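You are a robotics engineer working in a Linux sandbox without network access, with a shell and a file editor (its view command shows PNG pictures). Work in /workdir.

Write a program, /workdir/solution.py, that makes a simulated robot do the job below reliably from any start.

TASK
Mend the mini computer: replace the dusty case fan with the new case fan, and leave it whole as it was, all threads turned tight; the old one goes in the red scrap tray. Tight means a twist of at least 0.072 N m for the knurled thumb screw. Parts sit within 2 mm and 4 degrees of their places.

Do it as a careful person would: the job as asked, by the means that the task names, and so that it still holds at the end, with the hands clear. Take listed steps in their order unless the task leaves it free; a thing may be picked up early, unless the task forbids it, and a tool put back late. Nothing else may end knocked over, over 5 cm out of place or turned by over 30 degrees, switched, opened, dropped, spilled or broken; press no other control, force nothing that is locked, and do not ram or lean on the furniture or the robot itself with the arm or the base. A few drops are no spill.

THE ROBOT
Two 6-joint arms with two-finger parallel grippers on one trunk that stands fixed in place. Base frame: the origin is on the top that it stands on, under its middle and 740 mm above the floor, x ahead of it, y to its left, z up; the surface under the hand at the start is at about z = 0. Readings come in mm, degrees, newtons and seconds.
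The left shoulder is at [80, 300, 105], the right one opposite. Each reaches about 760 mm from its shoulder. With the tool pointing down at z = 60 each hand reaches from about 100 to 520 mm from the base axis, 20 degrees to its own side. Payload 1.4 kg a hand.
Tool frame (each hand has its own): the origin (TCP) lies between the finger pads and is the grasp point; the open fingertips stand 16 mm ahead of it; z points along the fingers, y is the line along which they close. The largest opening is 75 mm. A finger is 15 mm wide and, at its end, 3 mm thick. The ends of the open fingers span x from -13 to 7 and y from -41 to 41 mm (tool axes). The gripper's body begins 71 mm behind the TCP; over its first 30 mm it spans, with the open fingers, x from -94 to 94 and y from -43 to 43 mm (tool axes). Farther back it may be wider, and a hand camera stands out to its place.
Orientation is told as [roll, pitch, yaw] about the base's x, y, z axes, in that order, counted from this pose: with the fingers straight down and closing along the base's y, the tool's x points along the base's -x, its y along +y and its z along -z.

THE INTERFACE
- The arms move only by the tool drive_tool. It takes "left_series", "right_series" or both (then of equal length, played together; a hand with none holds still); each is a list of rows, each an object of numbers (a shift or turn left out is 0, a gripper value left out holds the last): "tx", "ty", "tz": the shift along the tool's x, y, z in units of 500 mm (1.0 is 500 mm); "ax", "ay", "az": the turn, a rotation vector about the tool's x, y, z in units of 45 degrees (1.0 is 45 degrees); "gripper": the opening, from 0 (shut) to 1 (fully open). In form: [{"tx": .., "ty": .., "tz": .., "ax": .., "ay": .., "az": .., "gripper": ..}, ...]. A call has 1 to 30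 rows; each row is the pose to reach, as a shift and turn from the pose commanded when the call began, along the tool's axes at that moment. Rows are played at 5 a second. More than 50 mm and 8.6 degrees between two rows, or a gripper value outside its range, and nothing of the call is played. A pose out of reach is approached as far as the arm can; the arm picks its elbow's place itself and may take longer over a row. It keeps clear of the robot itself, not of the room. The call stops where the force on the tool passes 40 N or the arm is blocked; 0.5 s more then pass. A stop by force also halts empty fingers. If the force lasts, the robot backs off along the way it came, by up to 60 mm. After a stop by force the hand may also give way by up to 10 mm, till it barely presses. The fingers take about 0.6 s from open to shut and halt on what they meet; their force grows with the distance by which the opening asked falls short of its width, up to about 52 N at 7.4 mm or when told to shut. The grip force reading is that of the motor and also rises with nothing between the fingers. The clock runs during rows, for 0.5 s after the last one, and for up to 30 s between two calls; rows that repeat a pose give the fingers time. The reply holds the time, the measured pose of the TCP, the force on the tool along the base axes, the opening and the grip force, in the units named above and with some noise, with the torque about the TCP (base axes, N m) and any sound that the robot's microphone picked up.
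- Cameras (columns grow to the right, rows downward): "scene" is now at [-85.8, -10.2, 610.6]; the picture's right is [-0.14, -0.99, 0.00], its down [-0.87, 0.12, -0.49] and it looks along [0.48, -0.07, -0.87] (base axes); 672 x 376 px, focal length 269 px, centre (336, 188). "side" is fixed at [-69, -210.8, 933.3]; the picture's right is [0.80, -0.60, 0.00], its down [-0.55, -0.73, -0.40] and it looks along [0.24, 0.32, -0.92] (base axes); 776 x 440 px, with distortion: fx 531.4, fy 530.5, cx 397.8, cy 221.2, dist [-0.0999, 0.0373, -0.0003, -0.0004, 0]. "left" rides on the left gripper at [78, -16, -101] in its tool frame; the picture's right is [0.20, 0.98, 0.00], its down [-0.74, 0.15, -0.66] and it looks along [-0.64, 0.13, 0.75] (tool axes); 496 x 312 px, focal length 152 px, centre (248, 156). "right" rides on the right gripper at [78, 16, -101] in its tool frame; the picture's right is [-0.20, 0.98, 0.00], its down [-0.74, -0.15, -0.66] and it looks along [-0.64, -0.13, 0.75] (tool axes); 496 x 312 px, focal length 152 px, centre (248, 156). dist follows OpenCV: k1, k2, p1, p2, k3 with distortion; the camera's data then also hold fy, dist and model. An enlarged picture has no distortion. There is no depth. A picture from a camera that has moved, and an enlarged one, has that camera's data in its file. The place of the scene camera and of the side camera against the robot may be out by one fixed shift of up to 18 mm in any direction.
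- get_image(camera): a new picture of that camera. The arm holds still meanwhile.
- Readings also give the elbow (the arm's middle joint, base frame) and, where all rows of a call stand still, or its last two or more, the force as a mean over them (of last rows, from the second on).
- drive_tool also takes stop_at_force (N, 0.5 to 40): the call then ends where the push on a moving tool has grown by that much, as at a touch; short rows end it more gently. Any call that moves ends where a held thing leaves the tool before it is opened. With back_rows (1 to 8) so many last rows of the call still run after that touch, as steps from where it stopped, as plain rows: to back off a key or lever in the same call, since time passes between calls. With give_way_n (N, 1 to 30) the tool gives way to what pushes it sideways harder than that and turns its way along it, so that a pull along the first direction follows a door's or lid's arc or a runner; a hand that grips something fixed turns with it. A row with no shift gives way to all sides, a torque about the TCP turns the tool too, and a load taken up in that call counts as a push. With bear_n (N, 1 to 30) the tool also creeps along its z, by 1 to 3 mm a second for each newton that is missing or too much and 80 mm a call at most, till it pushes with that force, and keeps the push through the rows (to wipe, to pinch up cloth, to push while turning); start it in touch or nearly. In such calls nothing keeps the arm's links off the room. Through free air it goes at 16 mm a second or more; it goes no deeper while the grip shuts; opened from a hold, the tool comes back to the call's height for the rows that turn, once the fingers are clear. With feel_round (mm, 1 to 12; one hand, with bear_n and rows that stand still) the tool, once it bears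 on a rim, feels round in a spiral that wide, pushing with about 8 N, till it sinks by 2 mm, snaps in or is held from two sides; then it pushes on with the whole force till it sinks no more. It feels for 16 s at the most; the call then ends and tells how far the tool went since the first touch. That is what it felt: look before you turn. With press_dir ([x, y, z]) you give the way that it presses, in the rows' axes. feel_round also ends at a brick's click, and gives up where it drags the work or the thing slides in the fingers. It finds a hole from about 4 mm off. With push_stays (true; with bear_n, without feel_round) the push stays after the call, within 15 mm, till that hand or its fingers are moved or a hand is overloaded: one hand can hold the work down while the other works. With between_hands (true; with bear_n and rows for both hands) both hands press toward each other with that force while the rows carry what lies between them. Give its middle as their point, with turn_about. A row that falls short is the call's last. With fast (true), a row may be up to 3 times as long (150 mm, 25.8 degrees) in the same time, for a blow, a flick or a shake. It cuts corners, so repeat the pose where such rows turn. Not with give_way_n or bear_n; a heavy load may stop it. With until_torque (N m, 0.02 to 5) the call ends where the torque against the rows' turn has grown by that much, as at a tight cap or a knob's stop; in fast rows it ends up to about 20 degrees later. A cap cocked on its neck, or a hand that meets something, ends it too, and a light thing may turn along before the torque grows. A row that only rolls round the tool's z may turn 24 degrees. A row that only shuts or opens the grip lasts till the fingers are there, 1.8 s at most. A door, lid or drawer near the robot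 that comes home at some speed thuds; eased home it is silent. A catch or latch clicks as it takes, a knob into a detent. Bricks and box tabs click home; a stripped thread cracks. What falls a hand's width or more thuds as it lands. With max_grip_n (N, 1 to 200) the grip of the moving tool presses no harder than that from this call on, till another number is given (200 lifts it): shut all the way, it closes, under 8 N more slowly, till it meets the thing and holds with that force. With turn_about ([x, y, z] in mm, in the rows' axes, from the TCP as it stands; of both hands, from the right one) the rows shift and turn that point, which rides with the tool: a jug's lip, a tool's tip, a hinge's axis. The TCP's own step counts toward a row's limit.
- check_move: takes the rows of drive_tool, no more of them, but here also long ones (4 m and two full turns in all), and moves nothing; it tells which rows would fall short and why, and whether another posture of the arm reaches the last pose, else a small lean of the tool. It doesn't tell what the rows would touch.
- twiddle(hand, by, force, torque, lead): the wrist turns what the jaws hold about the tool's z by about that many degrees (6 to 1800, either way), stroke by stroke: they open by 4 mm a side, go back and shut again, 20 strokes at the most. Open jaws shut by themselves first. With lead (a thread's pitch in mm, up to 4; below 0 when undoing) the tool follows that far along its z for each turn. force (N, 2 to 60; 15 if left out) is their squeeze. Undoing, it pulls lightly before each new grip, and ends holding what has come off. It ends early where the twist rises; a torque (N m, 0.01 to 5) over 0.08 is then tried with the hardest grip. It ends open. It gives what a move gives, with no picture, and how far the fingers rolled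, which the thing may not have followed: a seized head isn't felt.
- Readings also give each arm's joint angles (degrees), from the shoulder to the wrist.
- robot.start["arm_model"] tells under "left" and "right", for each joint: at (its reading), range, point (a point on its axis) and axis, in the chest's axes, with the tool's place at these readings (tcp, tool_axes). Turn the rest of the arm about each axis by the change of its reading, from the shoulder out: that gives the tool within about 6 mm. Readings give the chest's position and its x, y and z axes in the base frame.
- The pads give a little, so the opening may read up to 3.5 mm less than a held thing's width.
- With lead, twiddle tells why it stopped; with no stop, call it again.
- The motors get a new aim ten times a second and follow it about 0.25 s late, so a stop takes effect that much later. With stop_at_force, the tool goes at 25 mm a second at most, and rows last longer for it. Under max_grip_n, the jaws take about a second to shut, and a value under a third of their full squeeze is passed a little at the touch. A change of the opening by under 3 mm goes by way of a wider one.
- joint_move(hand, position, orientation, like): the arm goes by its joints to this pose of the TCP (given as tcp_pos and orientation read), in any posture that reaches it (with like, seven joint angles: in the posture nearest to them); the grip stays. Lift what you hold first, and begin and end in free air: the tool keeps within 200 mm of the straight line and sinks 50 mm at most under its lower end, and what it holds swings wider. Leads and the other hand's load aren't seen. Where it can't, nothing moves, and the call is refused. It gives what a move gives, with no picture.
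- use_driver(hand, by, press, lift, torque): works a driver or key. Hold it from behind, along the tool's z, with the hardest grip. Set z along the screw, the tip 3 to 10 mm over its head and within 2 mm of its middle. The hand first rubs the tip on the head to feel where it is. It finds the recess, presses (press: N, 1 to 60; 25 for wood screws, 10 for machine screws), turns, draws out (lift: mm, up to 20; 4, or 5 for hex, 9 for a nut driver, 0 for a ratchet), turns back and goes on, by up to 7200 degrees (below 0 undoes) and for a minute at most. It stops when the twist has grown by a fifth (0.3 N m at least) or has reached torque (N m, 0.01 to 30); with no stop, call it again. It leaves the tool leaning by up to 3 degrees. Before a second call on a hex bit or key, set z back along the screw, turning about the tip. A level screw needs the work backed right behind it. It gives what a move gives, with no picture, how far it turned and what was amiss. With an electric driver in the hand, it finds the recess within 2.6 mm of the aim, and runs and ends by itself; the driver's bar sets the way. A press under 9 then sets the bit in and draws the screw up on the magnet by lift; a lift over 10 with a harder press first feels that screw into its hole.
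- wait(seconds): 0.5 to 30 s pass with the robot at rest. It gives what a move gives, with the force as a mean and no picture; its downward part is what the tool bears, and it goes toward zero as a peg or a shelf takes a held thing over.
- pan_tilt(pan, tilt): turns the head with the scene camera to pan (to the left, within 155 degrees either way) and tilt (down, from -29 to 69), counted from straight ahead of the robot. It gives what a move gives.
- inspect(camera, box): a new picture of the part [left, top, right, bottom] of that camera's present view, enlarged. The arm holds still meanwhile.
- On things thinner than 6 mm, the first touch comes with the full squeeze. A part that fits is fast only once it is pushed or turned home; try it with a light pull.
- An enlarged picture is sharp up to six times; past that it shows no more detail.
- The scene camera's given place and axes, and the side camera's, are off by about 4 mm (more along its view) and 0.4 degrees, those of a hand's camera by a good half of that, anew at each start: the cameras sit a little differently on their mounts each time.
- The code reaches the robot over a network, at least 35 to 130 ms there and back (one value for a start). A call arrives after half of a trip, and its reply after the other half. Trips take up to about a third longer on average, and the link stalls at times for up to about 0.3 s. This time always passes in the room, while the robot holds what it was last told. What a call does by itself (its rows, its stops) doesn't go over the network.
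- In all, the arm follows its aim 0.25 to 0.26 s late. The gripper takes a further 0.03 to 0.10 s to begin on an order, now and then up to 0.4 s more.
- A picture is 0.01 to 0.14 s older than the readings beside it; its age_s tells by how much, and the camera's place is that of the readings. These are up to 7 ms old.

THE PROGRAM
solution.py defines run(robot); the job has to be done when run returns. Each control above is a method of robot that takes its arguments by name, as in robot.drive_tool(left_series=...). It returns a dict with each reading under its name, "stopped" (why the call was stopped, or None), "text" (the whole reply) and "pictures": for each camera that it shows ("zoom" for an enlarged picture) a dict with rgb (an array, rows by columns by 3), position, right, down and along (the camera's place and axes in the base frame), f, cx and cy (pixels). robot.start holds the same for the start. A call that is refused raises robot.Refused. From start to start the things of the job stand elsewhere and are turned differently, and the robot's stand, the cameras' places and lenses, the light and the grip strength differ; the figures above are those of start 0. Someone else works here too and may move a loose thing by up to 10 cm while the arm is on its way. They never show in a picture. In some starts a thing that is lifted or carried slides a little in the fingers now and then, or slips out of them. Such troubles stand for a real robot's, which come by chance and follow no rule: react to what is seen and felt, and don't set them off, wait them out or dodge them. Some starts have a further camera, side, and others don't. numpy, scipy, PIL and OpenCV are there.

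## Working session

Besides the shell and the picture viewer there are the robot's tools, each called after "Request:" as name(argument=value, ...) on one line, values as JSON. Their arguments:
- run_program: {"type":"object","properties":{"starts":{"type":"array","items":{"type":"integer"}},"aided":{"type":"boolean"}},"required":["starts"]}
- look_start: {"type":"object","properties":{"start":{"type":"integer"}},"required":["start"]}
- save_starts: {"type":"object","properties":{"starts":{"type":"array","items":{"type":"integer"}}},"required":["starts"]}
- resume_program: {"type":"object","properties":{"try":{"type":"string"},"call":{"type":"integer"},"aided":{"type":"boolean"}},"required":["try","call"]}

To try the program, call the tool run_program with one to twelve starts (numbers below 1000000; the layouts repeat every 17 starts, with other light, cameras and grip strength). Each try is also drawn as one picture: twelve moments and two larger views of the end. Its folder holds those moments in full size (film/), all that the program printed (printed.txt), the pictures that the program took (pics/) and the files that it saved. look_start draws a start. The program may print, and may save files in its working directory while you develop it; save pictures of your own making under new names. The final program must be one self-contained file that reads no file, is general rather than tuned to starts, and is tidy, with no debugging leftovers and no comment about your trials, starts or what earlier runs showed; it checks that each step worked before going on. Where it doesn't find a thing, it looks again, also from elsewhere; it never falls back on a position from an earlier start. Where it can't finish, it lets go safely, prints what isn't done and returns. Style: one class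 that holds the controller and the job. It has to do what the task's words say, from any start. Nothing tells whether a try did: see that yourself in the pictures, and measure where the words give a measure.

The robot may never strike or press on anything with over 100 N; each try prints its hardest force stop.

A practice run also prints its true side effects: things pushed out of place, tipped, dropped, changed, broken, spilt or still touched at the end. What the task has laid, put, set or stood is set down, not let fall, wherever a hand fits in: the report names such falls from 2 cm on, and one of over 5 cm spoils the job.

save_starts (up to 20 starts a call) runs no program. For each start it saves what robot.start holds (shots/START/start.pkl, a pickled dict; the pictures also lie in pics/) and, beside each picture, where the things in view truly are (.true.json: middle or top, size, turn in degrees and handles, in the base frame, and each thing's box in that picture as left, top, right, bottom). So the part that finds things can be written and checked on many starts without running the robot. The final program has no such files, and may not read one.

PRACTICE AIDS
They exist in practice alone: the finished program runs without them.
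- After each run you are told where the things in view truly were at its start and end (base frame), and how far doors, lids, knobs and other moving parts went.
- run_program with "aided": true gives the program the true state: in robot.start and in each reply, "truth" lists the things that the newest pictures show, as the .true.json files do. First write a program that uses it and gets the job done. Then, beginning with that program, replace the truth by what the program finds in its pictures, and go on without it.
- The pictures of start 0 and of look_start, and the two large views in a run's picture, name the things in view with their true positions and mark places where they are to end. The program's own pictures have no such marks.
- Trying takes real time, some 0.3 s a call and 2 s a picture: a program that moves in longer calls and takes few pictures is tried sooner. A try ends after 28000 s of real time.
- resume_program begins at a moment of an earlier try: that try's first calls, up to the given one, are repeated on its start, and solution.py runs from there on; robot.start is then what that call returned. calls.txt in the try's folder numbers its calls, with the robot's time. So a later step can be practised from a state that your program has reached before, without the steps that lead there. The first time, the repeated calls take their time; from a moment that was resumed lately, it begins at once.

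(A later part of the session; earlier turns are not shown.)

Request:
run_program(starts=[24,28,19,23,25,26,21,29,30,31,32,12], aided=true)

```text
start 24: the program ran to its end; ended at 1404 s after 852 calls; force stops 0; side effects: none; picture: runs/034_start24/film.png
truly, at the start (base frame, mm): new case fan middle [24.0, 137.0, 5.0], turned 52.0 degrees; mini computer lid middle [265.0, 130.0, 63.0], turned -90.0 degrees; knurled thumb screw middle [206.0, 71.0, 63.0], turned -90.0 degrees; scrap top [240.0, -70.0, 4.0], turned -90.0 degrees; green cross screwdriver middle [381.0, 485.0, 70.0], turned -90.0 degrees; leaflet middle [471.0, -30.0, 133.0], turned -85.0 degrees; screwdriver foot middle [380.0, 485.0, 20.0], turned -90.0 degrees; mini computer middle [265.0, 130.0, 29.0], turned -90.0 degrees; netbook blower middle [288.0, 480.0, 4.0], turned -90.0 degrees; red scrap tray middle [240.0, -70.0, 15.0], turned -90.0 degrees; screw rail middle [200.0, 465.0, 9.0], turned -90.0 degrees; flat netbook battery middle [290.0, 592.0, 17.0], turned 0.0 degrees; battery rest middle [290.0, 585.0, 6.0], turned 0.0 degrees; black pack lid middle [345.0, -560.0, 14.0], turned -90.0 degrees; nickel contact plate middle [167.0, -490.0, 15.0], turned -90.0 degrees; green guard board middle [222.0, -550.0, 15.0], turned -90.0 degrees
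truly, at the end (base frame, mm): new case fan middle [243.0, 140.0, 25.0], turned -179.0 degrees; mini computer lid middle [266.0, 129.0, 63.0], turned -88.0 degrees; knurled thumb screw middle [208.0, 69.0, 63.0], turned 39.0 degrees; dusty case fan middle [240.0, -70.0, 9.0], turned -90.0 degrees; scrap top [240.0, -70.0, 4.0], turned -90.0 degrees; nickel contact plate middle [167.0, -570.0, 15.0], turned -90.0 degrees; nickel contact plate middle [167.0, -530.0, 15.0], turned -90.0 degrees; slotted parts block middle [182.0, -550.0, 7.0], turned -90.0 degrees; nickel contact plate middle [167.0, -490.0, 15.0], turned -90.0 degrees; screw rail middle [200.0, 465.0, 9.0], turned -90.0 degrees; flat netbook battery middle [290.0, 592.0, 17.0], turned 0.0 degrees; green guard board middle [222.0, -550.0, 15.0], turned -90.0 degrees; battery rest middle [290.0, 585.0, 6.0], turned 0.0 degrees; netbook blower middle [288.0, 480.0, 4.0], turned -90.0 degrees; blue netbook middle [285.0, 800.0, 13.0], turned -90.0 degrees; green cross screwdriver middle [381.0, 485.0, 70.0], turned -90.0 degrees
The thumb screw bears 0.22 N m.
Done.

start 28: the program ran to its end; ended at 1401 s after 840 calls; force stops 0; side effects: none; picture: runs/034_start28/film.png
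truly, at the start (base frame, mm): new case fan middle [137.0, 56.0, 5.0], turned 31.0 degrees; mini computer lid middle [265.0, 30.0, 63.0], turned -90.0 degrees; knurled thumb screw middle [206.0, -29.0, 63.0], turned -90.0 degrees; scrap top [240.0, -170.0, 4.0], turned -90.0 degrees; green cross screwdriver middle [381.0, 385.0, 70.0], turned -90.0 degrees; screwdriver foot middle [380.0, 385.0, 20.0], turned -90.0 degrees; netbook blower middle [288.0, 380.0, 4.0], turned -90.0 degrees; red scrap tray middle [240.0, -170.0, 15.0], turned -90.0 degrees; leaflet middle [487.0, 67.0, 133.0], turned -90.0 degrees; screw rail middle [200.0, 365.0, 9.0], turned -90.0 degrees; flat netbook battery middle [290.0, 492.0, 17.0], turned 0.0 degrees; battery rest middle [290.0, 485.0, 6.0], turned 0.0 degrees; mini computer middle [265.0, 30.0, 29.0], turned -90.0 degrees; black pack lid middle [345.0, -660.0, 14.0], turned -90.0 degrees; nickel contact plate middle [167.0, -590.0, 15.0], turned -90.0 degrees; green guard board middle [222.0, -650.0, 15.0], turned -90.0 degrees
truly, at the end (base frame, mm): new case fan middle [243.0, 43.0, 25.0], turned 180.0 degrees; mini computer lid middle [264.0, 31.0, 63.0], turned -90.0 degrees; knurled thumb screw middle [205.0, -28.0, 63.0], turned 43.0 degrees; dusty case fan middle [240.0, -167.0, 9.0], turned -90.0 degrees; scrap top [240.0, -170.0, 4.0], turned -90.0 degrees; nickel contact plate middle [167.0, -630.0, 15.0], turned -90.0 degrees; nickel contact plate middle [167.0, -590.0, 15.0], turned -90.0 degrees; nickel contact plate middle [167.0, -670.0, 15.0], turned -90.0 degrees; slotted parts block middle [182.0, -650.0, 7.0], turned -90.0 degrees; green guard board middle [222.0, -650.0, 15.0], turned -90.0 degrees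; blue netbook middle [285.0, 700.0, 13.0], turned -90.0 degrees; black pack lid middle [345.0, -660.0, 14.0], turned -90.0 degrees; flat netbook battery middle [290.0, 492.0, 17.0], turned 0.0 degrees; battery rest middle [290.0, 485.0, 6.0], turned 0.0 degrees; screw rail middle [200.0, 365.0, 9.0], turned -90.0 degrees; netbook blower middle [288.0, 380.0, 4.0], turned -90.0 degrees
The thumb screw bears 0.21 N m.
Done.

start 19: the program ran to its end; ended at 1455 s after 872 calls; force stops 0; side effects: none; picture: runs/034_start19/film.png
truly, at the start (base frame, mm): new case fan middle [231.0, 199.0, 5.0], turned -116.0 degrees; mini computer lid middle [265.0, 30.0, 63.0], turned -90.0 degrees; knurled thumb screw middle [206.0, -29.0, 63.0], turned -90.0 degrees; scrap top [238.0, -120.0, 4.0], turned -1.0 degrees; green cross screwdriver middle [381.0, 385.0, 70.0], turned -90.0 degrees; screwdriver foot middle [380.0, 385.0, 20.0], turned -90.0 degrees; netbook blower middle [288.0, 380.0, 4.0], turned -90.0 degrees; screw rail middle [200.0, 365.0, 9.0], turned -90.0 degrees; leaflet middle [477.0, 61.0, 133.0], turned -93.0 degrees; flat netbook battery middle [290.0, 492.0, 17.0], turned 0.0 degrees; battery rest middle [290.0, 485.0, 6.0], turned 0.0 degrees; red scrap tray middle [238.0, -120.0, 15.0], turned -1.0 degrees; mini computer middle [265.0, 30.0, 29.0], turned -90.0 degrees; black pack lid middle [345.0, -660.0, 14.0], turned -90.0 degrees; nickel contact plate middle [167.0, -590.0, 15.0], turned -90.0 degrees; green guard board middle [222.0, -650.0, 15.0], turned -90.0 degrees
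truly, at the end (base frame, mm): new case fan middle [243.0, 42.0, 25.0], turned -89.0 degrees; mini computer lid middle [265.0, 30.0, 63.0], turned -89.0 degrees; knurled thumb screw middle [207.0, -30.0, 63.0], turned 54.0 degrees; dusty case fan middle [237.0, -121.0, 9.0], turned 89.0 degrees; scrap top [238.0, -120.0, 4.0], turned -1.0 degrees; nickel contact plate middle [167.0, -630.0, 15.0], turned -90.0 degrees; nickel contact plate middle [167.0, -590.0, 15.0], turned -90.0 degrees; nickel contact plate middle [167.0, -670.0, 15.0], turned -90.0 degrees; slotted parts block middle [182.0, -650.0, 7.0], turned -90.0 degrees; green guard board middle [222.0, -650.0, 15.0], turned -90.0 degrees; blue netbook middle [285.0, 700.0, 13.0], turned -90.0 degrees; flat netbook battery middle [290.0, 492.0, 17.0], turned 0.0 degrees; battery rest middle [290.0, 485.0, 6.0], turned 0.0 degrees; black pack lid middle [345.0, -660.0, 14.0], turned -90.0 degrees; screw rail middle [200.0, 365.0, 9.0], turned -90.0 degrees; netbook blower middle [288.0, 380.0, 4.0], turned -90.0 degrees
Trouble: the fingers did not get the dusty fan.
The thumb screw bears 0.21 N m.
Done.

start 23: the program ran to its end; ended at 1134 s after 754 calls; force stops 0; side effects: none; picture: runs/034_start23/film.png
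truly, at the start (base frame, mm): new case fan middle [233.0, 140.0, 5.0], turned -137.0 degrees; mini computer lid middle [265.0, -20.0, 63.0], turned -90.0 degrees; knurled thumb screw middle [206.0, -79.0, 63.0], turned -90.0 degrees; scrap top [240.0, -220.0, 4.0], turned -90.0 degrees; green cross screwdriver middle [381.0, 335.0, 70.0], turned -90.0 degrees; netbook blower middle [288.0, 330.0, 4.0], turned -90.0 degrees; screwdriver foot middle [380.0, 335.0, 20.0], turned -90.0 degrees; silver cross screw middle [200.0, 329.0, 18.0], turned -90.0 degrees; red scrap tray middle [240.0, -220.0, 15.0], turned -90.0 degrees; screw rail middle [200.0, 315.0, 9.0], turned -90.0 degrees; silver cross screw middle [200.0, 357.0, 18.0], turned -90.0 degrees; flat netbook battery middle [290.0, 442.0, 17.0], turned 0.0 degrees; leaflet middle [464.0, -39.0, 133.0], turned -89.0 degrees; mini computer middle [265.0, -20.0, 29.0], turned -90.0 degrees; blue netbook middle [285.0, 650.0, 13.0], turned -90.0 degrees; nickel contact plate middle [167.0, -640.0, 15.0], turned -90.0 degrees
truly, at the end (base frame, mm): new case fan middle [243.0, -9.0, 25.0], turned 0.0 degrees; mini computer lid middle [265.0, -21.0, 63.0], turned -90.0 degrees; knurled thumb screw middle [218.0, -115.0, 8.0], turned -97.0 degrees; dusty case fan middle [242.0, -220.0, 9.0], turned -90.0 degrees; scrap top [240.0, -220.0, 4.0], turned -90.0 degrees; nickel contact plate middle [167.0, -640.0, 15.0], turned -90.0 degrees; nickel contact plate middle [167.0, -680.0, 15.0], turned -90.0 degrees; nickel contact plate middle [167.0, -720.0, 15.0], turned -90.0 degrees; slotted parts block middle [182.0, -700.0, 7.0], turned -90.0 degrees; green guard board middle [222.0, -700.0, 15.0], turned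 -90.0 degrees; blue netbook middle [285.0, 650.0, 13.0], turned -90.0 degrees; flat netbook battery middle [290.0, 442.0, 17.0], turned 0.0 degrees; silver cross screw middle [200.0, 357.0, 18.0], turned -90.0 degrees; black pack lid middle [345.0, -710.0, 14.0], turned -90.0 degrees; silver cross screw middle [200.0, 329.0, 18.0], turned -90.0 degrees; screw rail middle [200.0, 315.0, 9.0], turned -90.0 degrees
Trouble: the fingers did not get the thumb screw.
Trouble: the thumb screw is not in its hole.
Trouble: the thumb screw is not in its hole.
Trouble: the thumb screw is not in its hole.
Trouble: the thumb screw is not in its hole.
Trouble: the thumb screw is not in its hole.
Trouble: the thumb screw is not in its hole.
Trouble: the thumb screw is not in its hole.
Not done: tighten the thumb screw; look the work over.

start 25: the program ran to its end; ended at 1369 s after 825 calls; force stops 0; side effects: none; picture: runs/034_start25/film.png
truly, at the start (base frame, mm): new case fan middle [111.0, 14.0, 5.0], turned 134.0 degrees; mini computer lid middle [265.0, 80.0, 63.0], turned -90.0 degrees; knurled thumb screw middle [206.0, 21.0, 63.0], turned -90.0 degrees; scrap top [240.0, -120.0, 4.0], turned -90.0 degrees; green cross screwdriver middle [381.0, 435.0, 70.0], turned -90.0 degrees; silver cross screw middle [200.0, 373.0, 18.0], turned -90.0 degrees; netbook blower middle [288.0, 430.0, 4.0], turned -90.0 degrees; silver cross screw middle [200.0, 401.0, 18.0], turned -90.0 degrees; screwdriver foot middle [380.0, 435.0, 20.0], turned -90.0 degrees; screw rail middle [200.0, 415.0, 9.0], turned -90.0 degrees; silver cross screw middle [200.0, 429.0, 18.0], turned -90.0 degrees; silver cross screw middle [200.0, 457.0, 18.0], turned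 -90.0 degrees; mini computer middle [265.0, 80.0, 29.0], turned -90.0 degrees; flat netbook battery middle [290.0, 542.0, 17.0], turned 0.0 degrees; red scrap tray middle [240.0, -120.0, 15.0], turned -90.0 degrees; battery rest middle [290.0, 535.0, 6.0], turned 0.0 degrees
truly, at the end (base frame, mm): new case fan middle [243.0, 92.0, 25.0], turned 90.0 degrees; mini computer lid middle [265.0, 80.0, 63.0], turned -90.0 degrees; knurled thumb screw middle [206.0, 21.0, 63.0], turned 35.0 degrees; dusty case fan middle [239.0, -120.0, 9.0], turned -90.0 degrees; scrap top [240.0, -120.0, 4.0], turned -90.0 degrees; nickel contact plate middle [167.0, -620.0, 15.0], turned -90.0 degrees; nickel contact plate middle [167.0, -580.0, 15.0], turned -90.0 degrees; slotted parts block middle [182.0, -600.0, 7.0], turned -90.0 degrees; nickel contact plate middle [167.0, -540.0, 15.0], turned -90.0 degrees; green guard board middle [222.0, -600.0, 15.0], turned -90.0 degrees; silver cross screw middle [200.0, 457.0, 18.0], turned -90.0 degrees; silver cross screw middle [200.0, 429.0, 18.0], turned -90.0 degrees; flat netbook battery middle [290.0, 542.0, 17.0], turned 0.0 degrees; battery rest middle [290.0, 535.0, 6.0], turned 0.0 degrees; screw rail middle [200.0, 415.0, 9.0], turned -90.0 degrees; silver cross screw middle [200.0, 401.0, 18.0], turned -90.0 degrees
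The thumb screw bears 0.26 N m.
Done.

start 26: the program ran to its end; ended at 1430 s after 888 calls; force stops 0; side effects: none; picture: runs/034_start26/film.png
truly, at the start (base frame, mm): new case fan middle [204.0, 158.0, 5.0], turned -32.0 degrees; mini computer lid middle [265.0, 30.0, 63.0], turned -90.0 degrees; knurled thumb screw middle [206.0, -29.0, 63.0], turned -90.0 degrees; scrap top [240.0, -170.0, 4.0], turned -90.0 degrees; green cross screwdriver middle [381.0, 385.0, 70.0], turned -90.0 degrees; screwdriver foot middle [380.0, 385.0, 20.0], turned -90.0 degrees; netbook blower middle [288.0, 380.0, 4.0], turned -90.0 degrees; red scrap tray middle [240.0, -170.0, 15.0], turned -90.0 degrees; screw rail middle [200.0, 365.0, 9.0], turned -90.0 degrees; flat netbook battery middle [290.0, 492.0, 17.0], turned 0.0 degrees; battery rest middle [290.0, 485.0, 6.0], turned 0.0 degrees; leaflet middle [466.0, -4.0, 133.0], turned -86.0 degrees; mini computer middle [265.0, 30.0, 29.0], turned -90.0 degrees; black pack lid middle [345.0, -660.0, 14.0], turned -90.0 degrees; nickel contact plate middle [167.0, -590.0, 15.0], turned -90.0 degrees; green guard board middle [222.0, -650.0, 15.0], turned -90.0 degrees
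truly, at the end (base frame, mm): new case fan middle [244.0, 41.0, 25.0], turned 1.0 degrees; mini computer lid middle [266.0, 29.0, 63.0], turned -89.0 degrees; knurled thumb screw middle [208.0, -31.0, 63.0], turned 55.0 degrees; dusty case fan middle [238.0, -174.0, 9.0], turned -90.0 degrees; scrap top [238.0, -176.0, 4.0], turned -90.0 degrees; nickel contact plate middle [167.0, -630.0, 15.0], turned -90.0 degrees; nickel contact plate middle [167.0, -590.0, 15.0], turned -90.0 degrees; nickel contact plate middle [167.0, -670.0, 15.0], turned -90.0 degrees; slotted parts block middle [182.0, -650.0, 7.0], turned -90.0 degrees; green guard board middle [222.0, -650.0, 15.0], turned -90.0 degrees; blue netbook middle [285.0, 700.0, 13.0], turned -90.0 degrees; black pack lid middle [345.0, -660.0, 14.0], turned -90.0 degrees; flat netbook battery middle [290.0, 492.0, 17.0], turned 0.0 degrees; battery rest middle [290.0, 485.0, 6.0], turned 0.0 degrees; screw rail middle [200.0, 365.0, 9.0], turned -90.0 degrees; netbook blower middle [288.0, 380.0, 4.0], turned -90.0 degrees
Trouble: the fingers did not get the new fan.
Trouble: the right arm did not arrive: out of reach.
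The thumb screw bears 0.21 N m.
Done.

start 21: the program ran to its end; ended at 1440 s after 871 calls; force stops 0; side effects: none; picture: runs/034_start21/film.png
truly, at the start (base frame, mm): new case fan middle [72.0, 106.0, 5.0], turned -40.0 degrees; mini computer lid middle [265.0, 30.0, 63.0], turned -90.0 degrees; knurled thumb screw middle [206.0, -29.0, 63.0], turned -90.0 degrees; scrap top [240.0, -170.0, 4.0], turned -90.0 degrees; green cross screwdriver middle [381.0, 385.0, 70.0], turned -90.0 degrees; screwdriver foot middle [380.0, 385.0, 20.0], turned -90.0 degrees; netbook blower middle [288.0, 380.0, 4.0], turned -90.0 degrees; red scrap tray middle [240.0, -170.0, 15.0], turned -90.0 degrees; screw rail middle [200.0, 365.0, 9.0], turned -90.0 degrees; flat netbook battery middle [290.0, 492.0, 17.0], turned 0.0 degrees; battery rest middle [290.0, 485.0, 6.0], turned 0.0 degrees; leaflet middle [465.0, -29.0, 133.0], turned -91.0 degrees; mini computer middle [265.0, 30.0, 29.0], turned -90.0 degrees; nickel contact plate middle [167.0, -590.0, 15.0], turned -90.0 degrees; nickel contact plate middle [167.0, -630.0, 15.0], turned -90.0 degrees; green guard board middle [222.0, -650.0, 15.0], turned -90.0 degrees
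truly, at the end (base frame, mm): new case fan middle [243.0, 40.0, 25.0], turned 1.0 degrees; mini computer lid middle [265.0, 28.0, 63.0], turned -89.0 degrees; knurled thumb screw middle [208.0, -31.0, 63.0], turned 42.0 degrees; dusty case fan middle [239.0, -170.0, 9.0], turned -90.0 degrees; scrap top [240.0, -170.0, 4.0], turned -90.0 degrees; nickel contact plate middle [167.0, -630.0, 15.0], turned -90.0 degrees; nickel contact plate middle [167.0, -670.0, 15.0], turned -90.0 degrees; nickel contact plate middle [167.0, -590.0, 15.0], turned -90.0 degrees; slotted parts block middle [182.0, -650.0, 7.0], turned -90.0 degrees; green guard board middle [222.0, -650.0, 15.0], turned -90.0 degrees; blue netbook middle [285.0, 700.0, 13.0], turned -90.0 degrees; flat netbook battery middle [290.0, 492.0, 17.0], turned 0.0 degrees; battery rest middle [290.0, 485.0, 6.0], turned 0.0 degrees; black pack lid middle [345.0, -660.0, 14.0], turned -90.0 degrees; screw rail middle [200.0, 365.0, 9.0], turned -90.0 degrees; netbook blower middle [288.0, 380.0, 4.0], turned -90.0 degrees
The thumb screw bears 0.21 N m.
Done.

start 29: the program ran to its end; ended at 1399 s after 832 calls; force stops 0; side effects: none; picture: runs/034_start29/film.png
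truly, at the start (base frame, mm): new case fan middle [215.0, 208.0, 5.0], turned 128.0 degrees; mini computer lid middle [265.0, 30.0, 63.0], turned -90.0 degrees; knurled thumb screw middle [206.0, -29.0, 63.0], turned -90.0 degrees; scrap top [240.0, -170.0, 4.0], turned -90.0 degrees; green cross screwdriver middle [381.0, 385.0, 70.0], turned -90.0 degrees; screwdriver foot middle [380.0, 385.0, 20.0], turned -90.0 degrees; netbook blower middle [288.0, 380.0, 4.0], turned -90.0 degrees; red scrap tray middle [240.0, -170.0, 15.0], turned -90.0 degrees; screw rail middle [200.0, 365.0, 9.0], turned -90.0 degrees; flat netbook battery middle [290.0, 492.0, 17.0], turned 0.0 degrees; battery rest middle [290.0, 485.0, 6.0], turned 0.0 degrees; leaflet middle [488.0, -17.0, 133.0], turned -90.0 degrees; mini computer middle [265.0, 30.0, 29.0], turned -90.0 degrees; black pack lid middle [345.0, -660.0, 14.0], turned -90.0 degrees; leaflet middle [539.0, 700.0, 133.0], turned -90.0 degrees; slotted parts block middle [182.0, -650.0, 7.0], turned -90.0 degrees
truly, at the end (base frame, mm): new case fan middle [244.0, 41.0, 25.0], turned -179.0 degrees; mini computer lid middle [265.0, 29.0, 63.0], turned -89.0 degrees; knurled thumb screw middle [208.0, -31.0, 63.0], turned 45.0 degrees; dusty case fan middle [239.0, -170.0, 9.0], turned -90.0 degrees; scrap top [240.0, -170.0, 4.0], turned -90.0 degrees; nickel contact plate middle [167.0, -630.0, 15.0], turned -90.0 degrees; nickel contact plate middle [167.0, -590.0, 15.0], turned -90.0 degrees; nickel contact plate middle [167.0, -670.0, 15.0], turned -90.0 degrees; slotted parts block middle [182.0, -650.0, 7.0], turned -90.0 degrees; green guard board middle [222.0, -650.0, 15.0], turned -90.0 degrees; blue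 netbook middle [285.0, 700.0, 13.0], turned -90.0 degrees; flat netbook battery middle [290.0, 492.0, 17.0], turned 0.0 degrees; battery rest middle [290.0, 485.0, 6.0], turned 0.0 degrees; screw rail middle [200.0, 365.0, 9.0], turned -90.0 degrees; black pack lid middle [345.0, -660.0, 14.0], turned -90.0 degrees; netbook blower middle [288.0, 380.0, 4.0], turned -90.0 degrees
The thumb screw bears 0.20 N m.
Done.

start 30: the program ran to its end; ended at 1379 s after 816 calls; force stops 0; side effects: none; picture: runs/034_start30/film.png
truly, at the start (base frame, mm): new case fan middle [108.0, 90.0, 5.0], turned -23.0 degrees; mini computer lid middle [265.0, -70.0, 63.0], turned -90.0 degrees; knurled thumb screw middle [206.0, -129.0, 63.0], turned -90.0 degrees; scrap top [240.0, -270.0, 4.0], turned -90.0 degrees; green cross screwdriver middle [381.0, 285.0, 70.0], turned -90.0 degrees; screwdriver foot middle [380.0, 285.0, 20.0], turned -90.0 degrees; red scrap tray middle [240.0, -270.0, 15.0], turned -90.0 degrees; netbook blower middle [288.0, 280.0, 4.0], turned -90.0 degrees; flat netbook battery middle [290.0, 392.0, 17.0], turned 0.0 degrees; screw rail middle [200.0, 265.0, 9.0], turned -90.0 degrees; mini computer middle [265.0, -70.0, 29.0], turned -90.0 degrees; leaflet middle [467.0, -61.0, 133.0], turned -91.0 degrees; leaflet middle [539.0, 600.0, 133.0], turned -90.0 degrees; blue netbook middle [285.0, 600.0, 13.0], turned -90.0 degrees; nickel contact plate middle [167.0, -690.0, 15.0], turned -90.0 degrees
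truly, at the end (base frame, mm): new case fan middle [243.0, -58.0, 25.0], turned 0.0 degrees; mini computer lid middle [266.0, -70.0, 63.0], turned -90.0 degrees; knurled thumb screw middle [207.0, -130.0, 63.0], turned 28.0 degrees; dusty case fan middle [240.0, -270.0, 9.0], turned -90.0 degrees; scrap top [240.0, -270.0, 4.0], turned -90.0 degrees; nickel contact plate middle [167.0, -690.0, 15.0], turned -90.0 degrees; nickel contact plate middle [167.0, -730.0, 15.0], turned -90.0 degrees; nickel contact plate middle [167.0, -770.0, 15.0], turned -90.0 degrees; slotted parts block middle [182.0, -750.0, 7.0], turned -90.0 degrees; green guard board middle [222.0, -750.0, 15.0], turned -90.0 degrees; blue netbook middle [285.0, 600.0, 13.0], turned -90.0 degrees; black pack lid middle [345.0, -760.0, 14.0], turned -90.0 degrees; flat netbook battery middle [290.0, 392.0, 17.0], turned 0.0 degrees; screw rail middle [200.0, 265.0, 9.0], turned -90.0 degrees; red scrap tray middle [240.0, -270.0, 15.0], turned -90.0 degrees
The thumb screw bears 0.26 N m.
Done.

start 31: the program ran to its end; ended at 1630 s after 1079 calls; force stops 0; side effects: none; picture: runs/034_start31/film.png
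truly, at the start (base frame, mm): new case fan middle [143.0, 201.0, 5.0], turned 112.0 degrees; mini computer lid middle [215.0, -20.0, 63.0], turned -90.0 degrees; knurled thumb screw middle [156.0, -79.0, 63.0], turned -90.0 degrees; scrap top [190.0, -220.0, 4.0], turned -90.0 degrees; green cross screwdriver middle [331.0, 335.0, 70.0], turned -90.0 degrees; screwdriver foot middle [330.0, 335.0, 20.0], turned -90.0 degrees; red scrap tray middle [190.0, -220.0, 15.0], turned -90.0 degrees; netbook blower middle [238.0, 330.0, 4.0], turned -90.0 degrees; flat netbook battery middle [240.0, 442.0, 17.0], turned 0.0 degrees; leaflet middle [410.0, -73.0, 133.0], turned -89.0 degrees; screw rail middle [150.0, 315.0, 9.0], turned -90.0 degrees; mini computer middle [215.0, -20.0, 29.0], turned -90.0 degrees; leaflet middle [489.0, 650.0, 133.0], turned -90.0 degrees; blue netbook middle [235.0, 650.0, 13.0], turned -90.0 degrees; nickel contact plate middle [117.0, -640.0, 15.0], turned -90.0 degrees; black pack lid middle [295.0, -710.0, 14.0], turned -90.0 degrees
truly, at the end (base frame, mm): new case fan middle [193.0, -9.0, 25.0], turned 91.0 degrees; mini computer lid middle [216.0, -21.0, 63.0], turned -89.0 degrees; knurled thumb screw middle [158.0, -82.0, 63.0], turned 44.0 degrees; dusty case fan middle [188.0, -220.0, 9.0], turned -90.0 degrees; scrap top [190.0, -220.0, 4.0], turned -90.0 degrees; nickel contact plate middle [117.0, -640.0, 15.0], turned -90.0 degrees; nickel contact plate middle [117.0, -680.0, 15.0], turned -90.0 degrees; nickel contact plate middle [117.0, -720.0, 15.0], turned -90.0 degrees; slotted parts block middle [132.0, -700.0, 7.0], turned -90.0 degrees; green guard board middle [172.0, -700.0, 15.0], turned -90.0 degrees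; blue netbook middle [235.0, 650.0, 13.0], turned -90.0 degrees; flat netbook battery middle [240.0, 442.0, 17.0], turned 0.0 degrees; black pack lid middle [295.0, -710.0, 14.0], turned -90.0 degrees; screw rail middle [150.0, 315.0, 9.0], turned -90.0 degrees; netbook blower middle [238.0, 330.0, 4.0], turned -90.0 degrees; green cross screwdriver middle [331.0, 335.0, 70.0], turned -90.0 degrees
Trouble: the air duct is not where it was.
Trouble: the fingers did not get the air duct.
Trouble: no hand can take the air duct to its place.
The thumb screw bears 0.21 N m.
Done.

start 32: the program ran to its end; ended at 1359 s after 807 calls; force stops 0; side effects: none; picture: runs/034_start32/film.png
truly, at the start (base frame, mm): new case fan middle [166.0, 122.0, 5.0], turned -142.0 degrees; mini computer lid middle [215.0, -20.0, 63.0], turned -90.0 degrees; knurled thumb screw middle [156.0, -79.0, 63.0], turned -90.0 degrees; scrap top [165.0, -176.0, 4.0], turned 91.0 degrees; green cross screwdriver middle [331.0, 335.0, 70.0], turned -90.0 degrees; screwdriver foot middle [330.0, 335.0, 20.0], turned -90.0 degrees; netbook blower middle [238.0, 330.0, 4.0], turned -90.0 degrees; red scrap tray middle [165.0, -176.0, 15.0], turned 91.0 degrees; flat netbook battery middle [240.0, 442.0, 17.0], turned 0.0 degrees; leaflet middle [427.0, -64.0, 133.0], turned -88.0 degrees; screw rail middle [150.0, 315.0, 9.0], turned -90.0 degrees; mini computer middle [215.0, -20.0, 29.0], turned -90.0 degrees; leaflet middle [489.0, 650.0, 133.0], turned -90.0 degrees; blue netbook middle [235.0, 650.0, 13.0], turned -90.0 degrees; nickel contact plate middle [117.0, -640.0, 15.0], turned -90.0 degrees; black pack lid middle [295.0, -710.0, 14.0], turned -90.0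 degrees
truly, at the end (base frame, mm): new case fan middle [194.0, -10.0, 25.0], turned 91.0 degrees; mini computer lid middle [215.0, -21.0, 63.0], turned -89.0 degrees; knurled thumb screw middle [158.0, -82.0, 63.0], turned 36.0 degrees; dusty case fan middle [165.0, -177.0, 9.0], turned 0.0 degrees; scrap top [165.0, -176.0, 4.0], turned 90.0 degrees; nickel contact plate middle [117.0, -640.0, 15.0], turned -90.0 degrees; nickel contact plate middle [117.0, -680.0, 15.0], turned -90.0 degrees; nickel contact plate middle [117.0, -720.0, 15.0], turned -90.0 degrees; slotted parts block middle [132.0, -700.0, 7.0], turned -90.0 degrees; green guard board middle [172.0, -700.0, 15.0], turned -90.0 degrees; blue netbook middle [235.0, 650.0, 13.0], turned -90.0 degrees; black pack lid middle [295.0, -710.0, 14.0], turned -90.0 degrees; flat netbook battery middle [240.0, 442.0, 17.0], turned 0.0 degrees; screw rail middle [150.0, 315.0, 9.0], turned -90.0 degrees; netbook blower middle [238.0, 330.0, 4.0], turned -90.0 degrees; green cross screwdriver middle [331.0, 335.0, 70.0], turned -90.0 degrees
The thumb screw bears 0.19 N m.
Done.

start 12: the program ran to its end; ended at 3953 s after 1326 calls; force stops 0; side effects: none; picture: runs/034_start12/film.png
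truly, at the start (base frame, mm): new case fan middle [215.0, 208.0, 5.0], turned 128.0 degrees; mini computer lid middle [265.0, 30.0, 63.0], turned -90.0 degrees; knurled thumb screw middle [206.0, -29.0, 63.0], turned -90.0 degrees; scrap top [240.0, -170.0, 4.0], turned -90.0 degrees; green cross screwdriver middle [381.0, 385.0, 70.0], turned -90.0 degrees; screwdriver foot middle [380.0, 385.0, 20.0], turned -90.0 degrees; netbook blower middle [288.0, 380.0, 4.0], turned -90.0 degrees; red scrap tray middle [240.0, -170.0, 15.0], turned -90.0 degrees; screw rail middle [200.0, 365.0, 9.0], turned -90.0 degrees; flat netbook battery middle [290.0, 492.0, 17.0], turned 0.0 degrees; battery rest middle [290.0, 485.0, 6.0], turned 0.0 degrees; leaflet middle [488.0, -17.0, 133.0], turned -90.0 degrees; mini computer middle [265.0, 30.0, 29.0], turned -90.0 degrees; black pack lid middle [345.0, -660.0, 14.0], turned -90.0 degrees; nickel contact plate middle [167.0, -590.0, 15.0], turned -90.0 degrees; green guard board middle [222.0, -650.0, 15.0], turned -90.0 degrees
truly, at the end (base frame, mm): new case fan middle [215.0, 208.0, 5.0], turned 128.0 degrees; orange air duct middle [273.0, 42.0, 35.0], turned -90.0 degrees; blue drive bridge middle [265.0, 27.0, 53.0], turned -90.0 degrees; mini computer lid middle [290.0, -345.0, 11.0], turned -91.0 degrees; knurled thumb screw middle [230.0, -404.0, 13.0], turned 91.0 degrees; dusty case fan middle [243.0, 42.0, 25.0], turned -90.0 degrees; scrap top [240.0, -170.0, 4.0], turned -90.0 degrees; nickel contact plate middle [167.0, -630.0, 15.0], turned -90.0 degrees; nickel contact plate middle [167.0, -590.0, 15.0], turned -90.0 degrees; nickel contact plate middle [167.0, -670.0, 15.0], turned -90.0 degrees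; slotted parts block middle [182.0, -650.0, 7.0], turned -90.0 degrees; green guard board middle [222.0, -650.0, 15.0], turned -90.0 degrees; blue netbook middle [285.0, 700.0, 13.0], turned -90.0 degrees; flat netbook battery middle [290.0, 492.0, 17.0], turned 0.0 degrees; battery rest middle [290.0, 485.0, 6.0], turned 0.0 degrees; screw rail middle [200.0, 365.0, 9.0], turned -90.0 degrees
Trouble: the left arm did not arrive: stopped in row 7 (left hand): the held thing left the tool; the commanded pose is now the measured one.
Trouble: the drive bridge cannot be found.
Trouble: the drive bridge cannot be found.
Trouble: the drive bridge cannot be found.
Trouble: the drive bridge cannot be found.
Trouble: the drive bridge cannot be found.
Trouble: the drive bridge cannot be found.
Trouble: the drive bridge cannot be found.
Not done: take out the drive bridge; take out the air duct; put the dusty fan in the scrap tray; fit the new fan; fit the air duct; fit the drive bridge; fit the lid; tighten the thumb screw; look the work over.
```

```bash
cd /workdir; grep -n "STEP\|RAISED\|MOVED" runs/034_start23/log.txt | cut -c1-150 | head -30; N=$(grep "STEP 9" runs/034_start23/log.txt | awk '{print $1}'); ./L 034_start23/ $((N+25)) 760 | head -150
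```

```text
1:   0      0  STEP 0 find the things
95:  56    174  STEP 1 undo the thumb screw
295: 173    481  STEP 2 take off the lid
350: 220    535  STEP 3 take out the drive bridge
409: 270    594  STEP 4 take out the air duct
465: 323    658  STEP 5 put the dusty fan in the scrap tray
537: 402    730  STEP 6 fit the new fan
620: 485    808  STEP 7 fit the air duct
704: 544    879  STEP 8 fit the drive bridge
808: 618    956  STEP 9 fit the lid
922: 705   1051  STEP 10 tighten the thumb screw
966: 729   1110     RAISED grip_screw RuntimeError('the fingers did not get the thumb screw')
980: 736   1124    RAISED screw_rise RuntimeError('the thumb screw is not in its hole')
989: 739   1124    RAISED screw_rise RuntimeError('the thumb screw is not in its hole')
998: 742   1124    RAISED screw_rise RuntimeError('the thumb screw is not in its hole')
1007: 745   1124    RAISED screw_rise RuntimeError('the thumb screw is not in its hole')
1016: 748   1124    RAISED screw_rise RuntimeError('the thumb screw is not in its hole')
1025: 751   1124    RAISED screw_rise RuntimeError('the thumb screw is not in its hole')
1034: 754   1124    RAISED screw_rise RuntimeError('the thumb screw is not in its hole')
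1036: 754   1124  STEP 11 look the work over
 643 997 fit 643 right lid r6 share 0.95 hits 393/648 (279.0,-395.4,-1.9 y0.5 t1.9) d [-0.4 0.4 0.5 -0.2 -0.1 -0.] 0.5s
 646 1001 feel miss [-0.5 0.1 -0.1 0.2 0.1 0.]
 649 1006 feel miss [-0.1 0.3 -2.3 -0.1 -0.2 -0.]
 650 1006 fit 650 right lid r6 share 0.94 hits 383/648 (279.2,-395.4,7.4 y0.5 t1.9) d [0.3 -0.3 0.1 -0.1 0.1 0.] 0.4s
 650 1006 TRUTH new[243,-8,25]y0; lid[291,-400,20]y-90; screw[231,-459,20]y93; tray[240,-220,15]y-90
 652 1014 CLOSE_LID right 
 653 1016 glide miss [0.2 -1.7 -3.3 -0.4 -0.4 0.1]
 654 1016 fit 654 right lid r6 share 0.83 hits 337/648 (255.5,-17.4,103.1 y0.7 t1.5) d [-0.3 -0.1 0.4 -0.3 0. -0.] 0.4s
 655 1016 fit 655 scene computer r8 share 0.95 hits 154/420 (255.4,-15.8,-1.0 y0.4 t0.8) d [-0.4 0.3 0. 0. 0. -0.2] 0.3s
 656 1019 glide miss [-0.4 -0.9 0.3 -0.1 -0.1 -0.1]
 657 1019 fit 657 right lid r6 share 0.87 hits 354/648 (255.0,-16.3,73.3 y0.9 t0.8) d [-0.2 0. 0. 0. 0.3 0.3] 0.4s
 658 1021 glide miss [-0.7 -0.3 -0. 0. 0.2 0.1]
 659 1021 fit 659 right lid r6 share 0.88 hits 359/648 (254.8,-15.7,65.9 y0.8 t0.6) d [0.1 0. -0. 0.1 -0.1 0.] 0.5s
 660 1021 fit 660 right thumb screw r8 share 0.92 hits 44/48 (195.4,-74.7,65.2 y0.8 t0.6) d [-1.3 0.8 -0. 0. 0. 0.] 0.3s
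 661 1021 fit 661 scene thumb screw r8 share 0.93 hits 45/48 (196.1,-76.2,65.2 y0.8 t0.6) d [-0.6 -0.7 0. 0. 0. 0.] 0.4s
 662 1021 fit 662 right thumb screw r8 share 0.92 hits 44/48 (195.4,-74.7,65.2 y0.8 t0.6) d [-1.3 0.8 -0. 0. 0. 0.] 0.3s
 662 1021 NUDGE right [0.38,0.68,-1.20] 
 664 1023 fit 664 scene thumb screw r8 share 0.92 hits 44/48 (196.5,-75.8,64.6 y0.7 t0.6) d [-0.5 -0.8 0. -0. -0. 0.] 0.3s
 665 1023 fit 665 right thumb screw r8 share 0.91 hits 44/48 (195.7,-74.2,64.6 y0.7 t0.6) d [-1.3 0.8 -0. 0. 0. 0.] 0.4s
 665 1023 NUDGE right [0.17,0.48,-1.20] 
 667 1025 fit 667 scene thumb screw r8 share 0.93 hits 45/48 (197.2,-74.7,64.3 y0.7 t0.5) d [-0.6 -0.6 0. 0. 0. 0.] 0.4s
 668 1025 fit 668 right thumb screw r8 share 0.94 hits 45/48 (196.5,-73.2,64.3 y0.7 t0.5) d [-1.3 0.8 -0. 0. 0. 0.] 0.3s
 668 1025 NUDGE right [-0.18,-0.09,-1.20] 
 670 1027 fit 670 scene thumb screw r8 share 0.93 hits 45/48 (196.9,-74.9,62.5 y0.7 t0.5) d [-0.5 -0.5 0. 0. 0. 0.] 0.3s
 671 1027 fit 671 right thumb screw r8 share 0.91 hits 44/48 (196.1,-73.6,62.5 y0.7 t0.5) d [-1.3 0.8 -0. 0. 0. 0.] 0.3s
 671 1027 NUDGE right [-0.02,0.04,-1.20] 
 673 1029 fit 673 scene thumb screw r8 share 0.94 hits 45/48 (197.3,-74.5,61.2 y0.7 t0.6) d [-0.4 -0.8 0. -0. -0. 0.] 0.3s
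 674 1029 fit 674 right thumb screw r8 share 0.93 hits 44/48 (196.4,-72.9,61.2 y0.7 t0.6) d [-1.3 0.8 -0. 0. 0. 0.] 0.3s
 674 1029 NUDGE right [-0.23,-0.16,-1.20] 
 676 1031 fit 676 scene thumb screw r8 share 0.91 hits 44/48 (196.8,-75.1,59.9 y0.7 t0.6) d [-0.5 -0.9 0. 0. 0. 0.] 0.4s
 677 1031 fit 677 right thumb screw r8 share 0.89 hits 43/48 (196.1,-73.3,59.9 y0.7 t0.6) d [-1.2 0.8 -0. 0. 0. 0.] 0.3s
 677 1031 NUDGE right [0.02,0.11,-1.20] 
 679 1032 fit 679 scene thumb screw r8 share 0.91 hits 44/48 (196.5,-75.0,58.9 y0.8 t0.6) d [-0.5 -0.9 0. 0. 0. 0.] 0.3s
 680 1032 fit 680 right thumb screw r8 share 0.89 hits 43/48 (195.7,-73.3,58.9 y0.8 t0.6) d [-1.3 0.8 -0. 0. 0. 0.] 0.3s
 680 1032 NUDGE right [0.16,0.09,-1.20] 
 682 1034 fit 682 scene thumb screw r8 share 0.92 hits 44/48 (196.5,-75.0,58.7 y0.8 t0.6) d [-0.5 -1. 0. -0. -0. 0.] 0.4s
 683 1034 fit 683 right thumb screw r8 share 0.90 hits 43/48 (195.7,-73.2,58.7 y0.8 t0.6) d [-1.3 0.8 -0. 0. 0. 0.] 0.3s
 683 1034 NUDGE right [0.16,0.10,-1.20] 
 685 1036 fit 685 scene thumb screw r8 share 0.93 hits 45/48 (197.5,-74.7,58.1 y0.8 t0.6) d [0.4 -0.8 -0. 0. 0. 0.] 0.3s
 686 1036 fit 686 right thumb screw r8 share 0.87 hits 42/48 (196.7,-73.1,58.1 y0.8 t0.6) d [-0.4 0.9 -0. 0. 0. 0.] 0.3s
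 686 1036 NUDGE right [-0.32,-0.06,-1.20] 
 688 1038 fit 688 scene thumb screw r8 share 0.94 hits 45/48 (196.0,-74.9,55.8 y0.7 t0.5) d [-0.7 -0.5 0. 0. 0. 0.] 0.4s
 689 1038 fit 689 right thumb screw r8 share 0.78 hits 37/48 (195.5,-73.0,55.8 y0.7 t0.5) d [-1.1 1.4 -0. 0. 0. 0.] 0.3s
 689 1038 NUDGE right [0.42,0.03,-1.20] 
 691 1040 fit 691 scene thumb screw r8 share 0.95 hits 45/48 (196.4,-75.0,55.2 y0.7 t0.5) d [-0.3 -0.8 0. 0. 0. 0.] 0.3s
 692 1040 fit 692 right thumb screw r8 share 0.92 hits 44/48 (195.7,-73.5,55.2 y0.7 t0.5) d [-1. 0.7 -0. 0. 0. 0.] 0.3s
 692 1040 NUDGE right [0.23,0.07,-1.20] 
 694 1041 fit 694 scene thumb screw r8 share 0.94 hits 45/48 (196.8,-75.1,54.4 y0.7 t0.6) d [0.1 -0.9 0. 0. 0. 0.] 0.4s
 695 1041 fit 695 right thumb screw r8 share 0.96 hits 46/48 (195.7,-73.9,54.4 y0.7 t0.6) d [-0.9 0.3 -0. 0. 0. 0.] 0.3s
 695 1041 NUDGE right [0.02,0.14,-1.20] 
 697 1043 fit 697 scene thumb screw r8 share 0.95 hits 45/48 (197.2,-75.2,53.7 y0.7 t0.6) d [0.8 -0.7 0. 0. 0. 0.] 0.3s
 698 1043 fit 698 right thumb screw r8 share 0.99 hits 47/48 (196.1,-74.5,53.7 y0.7 t0.6) d [-0.3 0.1 -0. 0. 0. 0.] 0.3s
 698 1043 steer_screw -> True
 698 1043 TRUTH new[243,-9,25]y0; lid[266,-21,65]y-90t1; screw[206,-80,67]y90; dusty[242,-220,9]y-90; compu[265,-21,29]y-90; tray[240,-220,15]y-90
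 700 1046 feel miss [-0.7 -0.2 3.2 0.1 0.1 0.1]
 701 1046 fit 701 right lid r6 share 0.94 hits 383/648 (254.0,-14.9,50.7 y0.5 t0.4) d [0.4 0. -0.4 0.3 -0. -0.3] 0.4s
 701 1046 misfit -> [0.69,0.94]
 701 1046 LET_GO right 
 704 1051 glide miss [0.2 0.2 0.7 0. -0. 0.]
 704 1051 TRUTH new[243,-9,25]y0; lid[265,-21,63]y-90; screw[206,-80,67]y90; dusty[242,-220,9]y-90; compu[265,-21,29]y-90; tray[240,-220,15]y-90
 705 1051 fit 705 right lid r6 share 0.97 hits 407/648 (254.2,-13.8,50.9 y0.5 t0.1) d [0.1 1.1 0.2 0.2 0.2 0.] 0.4s
 705 1051 misfit -> [1.21,1.22]
 705 1051 TRUTH new[243,-9,25]y0; lid[265,-21,63]y-90; screw[206,-80,67]y90; dusty[242,-220,9]y-90; compu[265,-21,29]y-90; tray[240,-220,15]y-90
 705 1051 STEP 10 tighten the thumb screw
 705 1051 TIGHTEN_SCREW 
 705 1051 SURVEY 
 708 1064 fit 708 scene lid r9 share 0.99 hits 445/648 (255.6,-14.9,51.3 y0.4 t0.1) d [1.4 -1.1 0.3 0.1 -0.1 -0.1] 0.7s
 708 1064 learn [-15.24 2.64 -10. -0.21 0.02 0.36] [255.41 -14.94 0.41]
 709 1064 fit 709 scene scrap tray r9 share 0.99 hits 116/236 (229.2,-213.2,4.5 y0.2 t0.5) d [-0.3 -0.4 0.1 0. 0. 0.] 0.3s
 710 1064 fit 710 scene lid r6 share 0.99 hits 446/648 (255.5,-14.9,51.4 y0.4 t0.1) d [-0. 0. 0. 0.1 -0.1 -0.] 0.5s
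 710 1064 learn [-15.21 2.68 -9.94 -0.21 0.03 0.36] [255.42 -14.93 0.41]
 710 1064 screw_rise -> 4.62
 710 1064 TRUTH new[243,-9,25]y0; lid[265,-21,63]y-90; screw[206,-80,67]y90; dusty[242,-220,9]y-90
 710 1064 TURN_SCREW right 4.62 -1.50 {'until_torque': 0.12}
 710 1064 GRIP_SCREW right 4.62 90.00 30 
 714 1080 fit 714 right lid r6 share 0.98 hits 409/648 (255.5,-15.3,52.3 y0.2 t0.6) d [-0. -0.4 0.9 -0.3 0.4 -0.2] 0.4s
 714 1080 learn [1.03 0.13 1.43 1.07 0.58 3.56] [255.41 -15.05 0.36]
 715 1082 glide miss [-0.3 0.6 -0.7 -0. 0.1 -0.2]
 718 1086 feel miss [-0.6 -1.6 -1.8 -0.2 0.1 0.1]
 719 1086 fit 719 right lid r6 share 0.97 hits 392/648 (253.7,-14.6,52.4 y0.6 t0.6) d [-1.8 0.6 0. -0.4 0.4 0.3] 0.5s
 719 1086 learn [1.03 0.08 1.5 1.02 0.59 3.57] [253.84 -14.67 0.58]
 720 1088 glide miss [-1.2 -1.2 -1.5 -0.3 -0. 0.4]
 721 1089 glide miss [-0.5 -2.3 -1.1 -0.3 0. 0.2]
 722 1091 TRUTH new[243,-9,25]y0; lid[265,-21,63]y-90; screw[206,-81,68]y91; compu[265,-21,29]y-90; tray[240,-220,15]y-90
 724 1098 GRIP_SCREW right 4.27 90.00 30 
 726 1104 fit 726 right lid r6 share 0.98 hits 400/648 (254.2,-13.9,52.9 y0.7 t0.3) d [0.5 0.8 0.6 -0.2 0.1 0.1] 0.4s
 726 1104 learn [1.02 0.05 1.58 0.98 0.58 3.57] [254.08 -14.18 0.65]
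 727 1106 glide miss [0. -0.9 1.2 -0. -0.1 0.2]
 728 1108 glide miss [0.2 -0.5 -0.3 0. -0.1 0.1]
 729 1110 RAISED grip_screw RuntimeError('the fingers did not get the thumb screw')
 729 1110 TRUTH new[243,-9,25]y0; lid[265,-21,63]y-90; screw[218,-115,8]y-97t90; compu[265,-21,29]y-90; tray[240,-220,15]y-90
 731 1112 glide miss [0.1 0.3 -0.4 -0. -0. -0.]
 731 1112 TIGHTEN_SCREW 
 731 1112 SURVEY 
 734 1124 fit 734 scene lid r9 share 0.98 hits 443/648 (255.2,-15.3,51.3 y0.4 t0.1) d [1.1 -1.1 -1.3 0. -0.1 -0.3] 0.5s
 734 1124 learn [-15.56 2.64 -9.9 -0.22 0.03 0.32] [254.56 -14.94 0.45]
 735 1124 fit 735 scene scrap tray r9 share 0.99 hits 117/236 (228.8,-213.7,4.6 y0.2 t0.5) d [-0.5 -0.5 0.1 -0. 0. -0.1] 0.3s
 736 1124 fit 736 scene lid r6 share 0.98 hits 443/648 (255.1,-15.3,51.3 y0.4 t0.1) d [0. 0.1 -0.1 0.1 -0.1 0.] 0.4s
 736 1124 learn [-15.56 2.71 -9.84 -0.22 0.03 0.31] [254.69 -15.08 0.42]
 736 1124 RAISED screw_rise RuntimeError('the thumb screw is not in its hole')
 736 1124 TRUTH new[243,-9,25]y0; lid[265,-21,63]y-90; screw[218,-115,8]y-97t90; dusty[242,-220,9]y-90
 736 1124 TIGHTEN_SCREW 
 736 1124 SURVEY 
 737 1124 fit 737 scene lid r9 share 0.98 hits 443/648 (255.0,-15.3,51.4 y0.4 t0.1) d [-0.1 -0. 0.1 0.1 -0. 0.] 0.6s
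 737 1124 learn [-15.56 2.76 -9.8 -0.23 0.03 0.31] [254.73 -15.13 0.4]
 738 1124 fit 738 scene scrap tray r9 share 0.99 hits 117/236 (228.8,-213.7,4.6 y0.2 t0.5) d [-0. -0. -0. 0. -0. 0.] 0.2s
 739 1124 fit 739 scene lid r6 share 0.98 hits 443/648 (255.0,-15.3,51.4 y0.4 t0.1) d [0. 0. -0.1 0.1 -0.1 -0.] 0.5s
 739 1124 learn [-15.55 2.81 -9.75 -0.23 0.04 0.31] [254.76 -15.16 0.39]
 739 1124 RAISED screw_rise RuntimeError('the thumb screw is not in its hole')
 739 1124 TRUTH new[243,-9,25]y0; lid[265,-21,63]y-90; screw[218,-115,8]y-97t90; dusty[242,-220,9]y-90
 739 1124 TIGHTEN_SCREW 
 739 1124 SURVEY 
 740 1124 fit 740 scene lid r9 share 0.98 hits 443/648 (255.0,-15.3,51.5 y0.4 t0.1) d [-0. -0. 0.1 0. -0. -0.] 0.6s
 740 1124 learn [-15.54 2.84 -9.71 -0.23 0.04 0.31] [254.78 -15.19 0.39]
 741 1124 fit 741 scene scrap tray r9 share 0.99 hits 117/236 (228.7,-213.7,4.7 y0.2 t0.5) d [-0.1 0. 0.1 -0. 0. -0.] 0.2s
 742 1124 fit 742 scene lid r6 share 0.98 hits 443/648 (255.0,-15.3,51.4 y0.4 t0.1) d [0. 0. -0.1 0.1 -0.1 0.] 0.5s
 742 1124 learn [-15.52 2.87 -9.67 -0.24 0.04 0.31] [254.8 -15.2 0.38]
 742 1124 RAISED screw_rise RuntimeError('the thumb screw is not in its hole')
 742 1124 TRUTH new[243,-9,25]y0; lid[265,-21,63]y-90; screw[218,-115,8]y-97t90; dusty[242,-220,9]y-90
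 742 1124 TIGHTEN_SCREW 
 742 1124 SURVEY 
 743 1124 fit 743 scene lid r9 share 0.98 hits 442/648 (255.0,-15.3,51.5 y0.4 t0.1) d [-0.1 -0. 0.1 0.1 -0. 0.] 0.6s
 743 1124 learn [-15.51 2.9 -9.64 -0.24 0.04 0.31] [254.81 -15.21 0.38]
 744 1124 fit 744 scene scrap tray r9 share 0.99 hits 117/236 (228.7,-213.7,4.8 y0.2 t0.5) d [0. -0. 0. 0. -0. 0.] 0.2s
 745 1124 fit 745 scene lid r6 share 0.98 hits 444/648 (255.0,-15.3,51.5 y0.4 t0.1) d [0. 0. -0. 0.1 -0.1 -0.] 0.5s
 745 1124 learn [-15.49 2.93 -9.6 -0.24 0.04 0.31] [254.82 -15.22 0.38]
 745 1124 RAISED screw_rise RuntimeError('the thumb screw is not in its hole')
 745 1124 TRUTH new[243,-9,25]y0; lid[265,-21,63]y-90; screw[218,-115,8]y-97t90; dusty[242,-220,9]y-90
 745 1124 TIGHTEN_SCREW 
 745 1124 SURVEY 
 746 1124 fit 746 scene lid r9 share 0.98 hits 442/648 (254.9,-15.3,51.6 y0.4 t0.1) d [-0. -0. 0.1 0.1 -0. 0.] 0.5s
 746 1124 learn [-15.48 2.95 -9.58 -0.24 0.05 0.31] [254.82 -15.23 0.37]
 747 1124 fit 747 scene scrap tray r9 share 0.99 hits 116/236 (228.7,-213.7,4.8 y0.2 t0.5) d [-0. 0. 0.1 -0. 0. -0.] 0.2s
 748 1124 fit 748 scene lid r6 share 0.98 hits 443/648 (255.0,-15.3,51.5 y0.4 t0.1) d [0.1 0. -0.1 0.1 -0.1 -0.] 0.6s
 748 1124 learn [-15.47 2.98 -9.54 -0.25 0.05 0.31] [254.83 -15.23 0.37]
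 748 1124 RAISED screw_rise RuntimeError('the thumb screw is not in its hole')
 748 1124 TRUTH new[243,-9,25]y0; lid[265,-21,63]y-90; screw[218,-115,8]y-97t90; dusty[242,-220,9]y-90
 748 1124 TIGHTEN_SCREW 
 748 1124 SURVEY 
 749 1124 fit 749 scene lid r9 share 0.98 hits 443/648 (254.9,-15.3,51.6 y0.4 t0.1) d [-0. -0. 0.1 0.1 -0. 0.] 0.5s
 749 1124 learn [-15.46 3. -9.52 -0.25 0.05 0.31] [254.83 -15.24 0.37]
 750 1124 fit 750 scene scrap tray r9 share 0.99 hits 116/236 (228.7,-213.7,4.9 y0.2 t0.5) d [-0. -0. 0. 0. 0. 0.] 0.3s
 751 1124 fit 751 scene lid r6 share 0.98 hits 444/648 (255.0,-15.3,51.5 y0.4 t0.1) d [0. 0. -0. 0. -0.1 -0.] 0.5s
 751 1124 learn [-15.45 3.02 -9.49 -0.25 0.05 0.31] [254.84 -15.24 0.37]
 751 1124 RAISED screw_rise RuntimeError('the thumb screw is not in its hole')
 751 1124 TRUTH new[243,-9,25]y0; lid[265,-21,63]y-90; screw[218,-115,8]y-97t90; dusty[242,-220,9]y-90
 751 1124 TIGHTEN_SCREW 
 751 1124 SURVEY 
 752 1124 fit 752 scene lid r9 share 0.98 hits 442/648 (254.9,-15.3,51.6 y0.4 t0.1) d [-0.1 -0. 0.1 0.1 -0. 0.] 0.6s
 752 1124 learn [-15.44 3.04 -9.47 -0.25 0.05 0.31] [254.84 -15.24 0.37]
```

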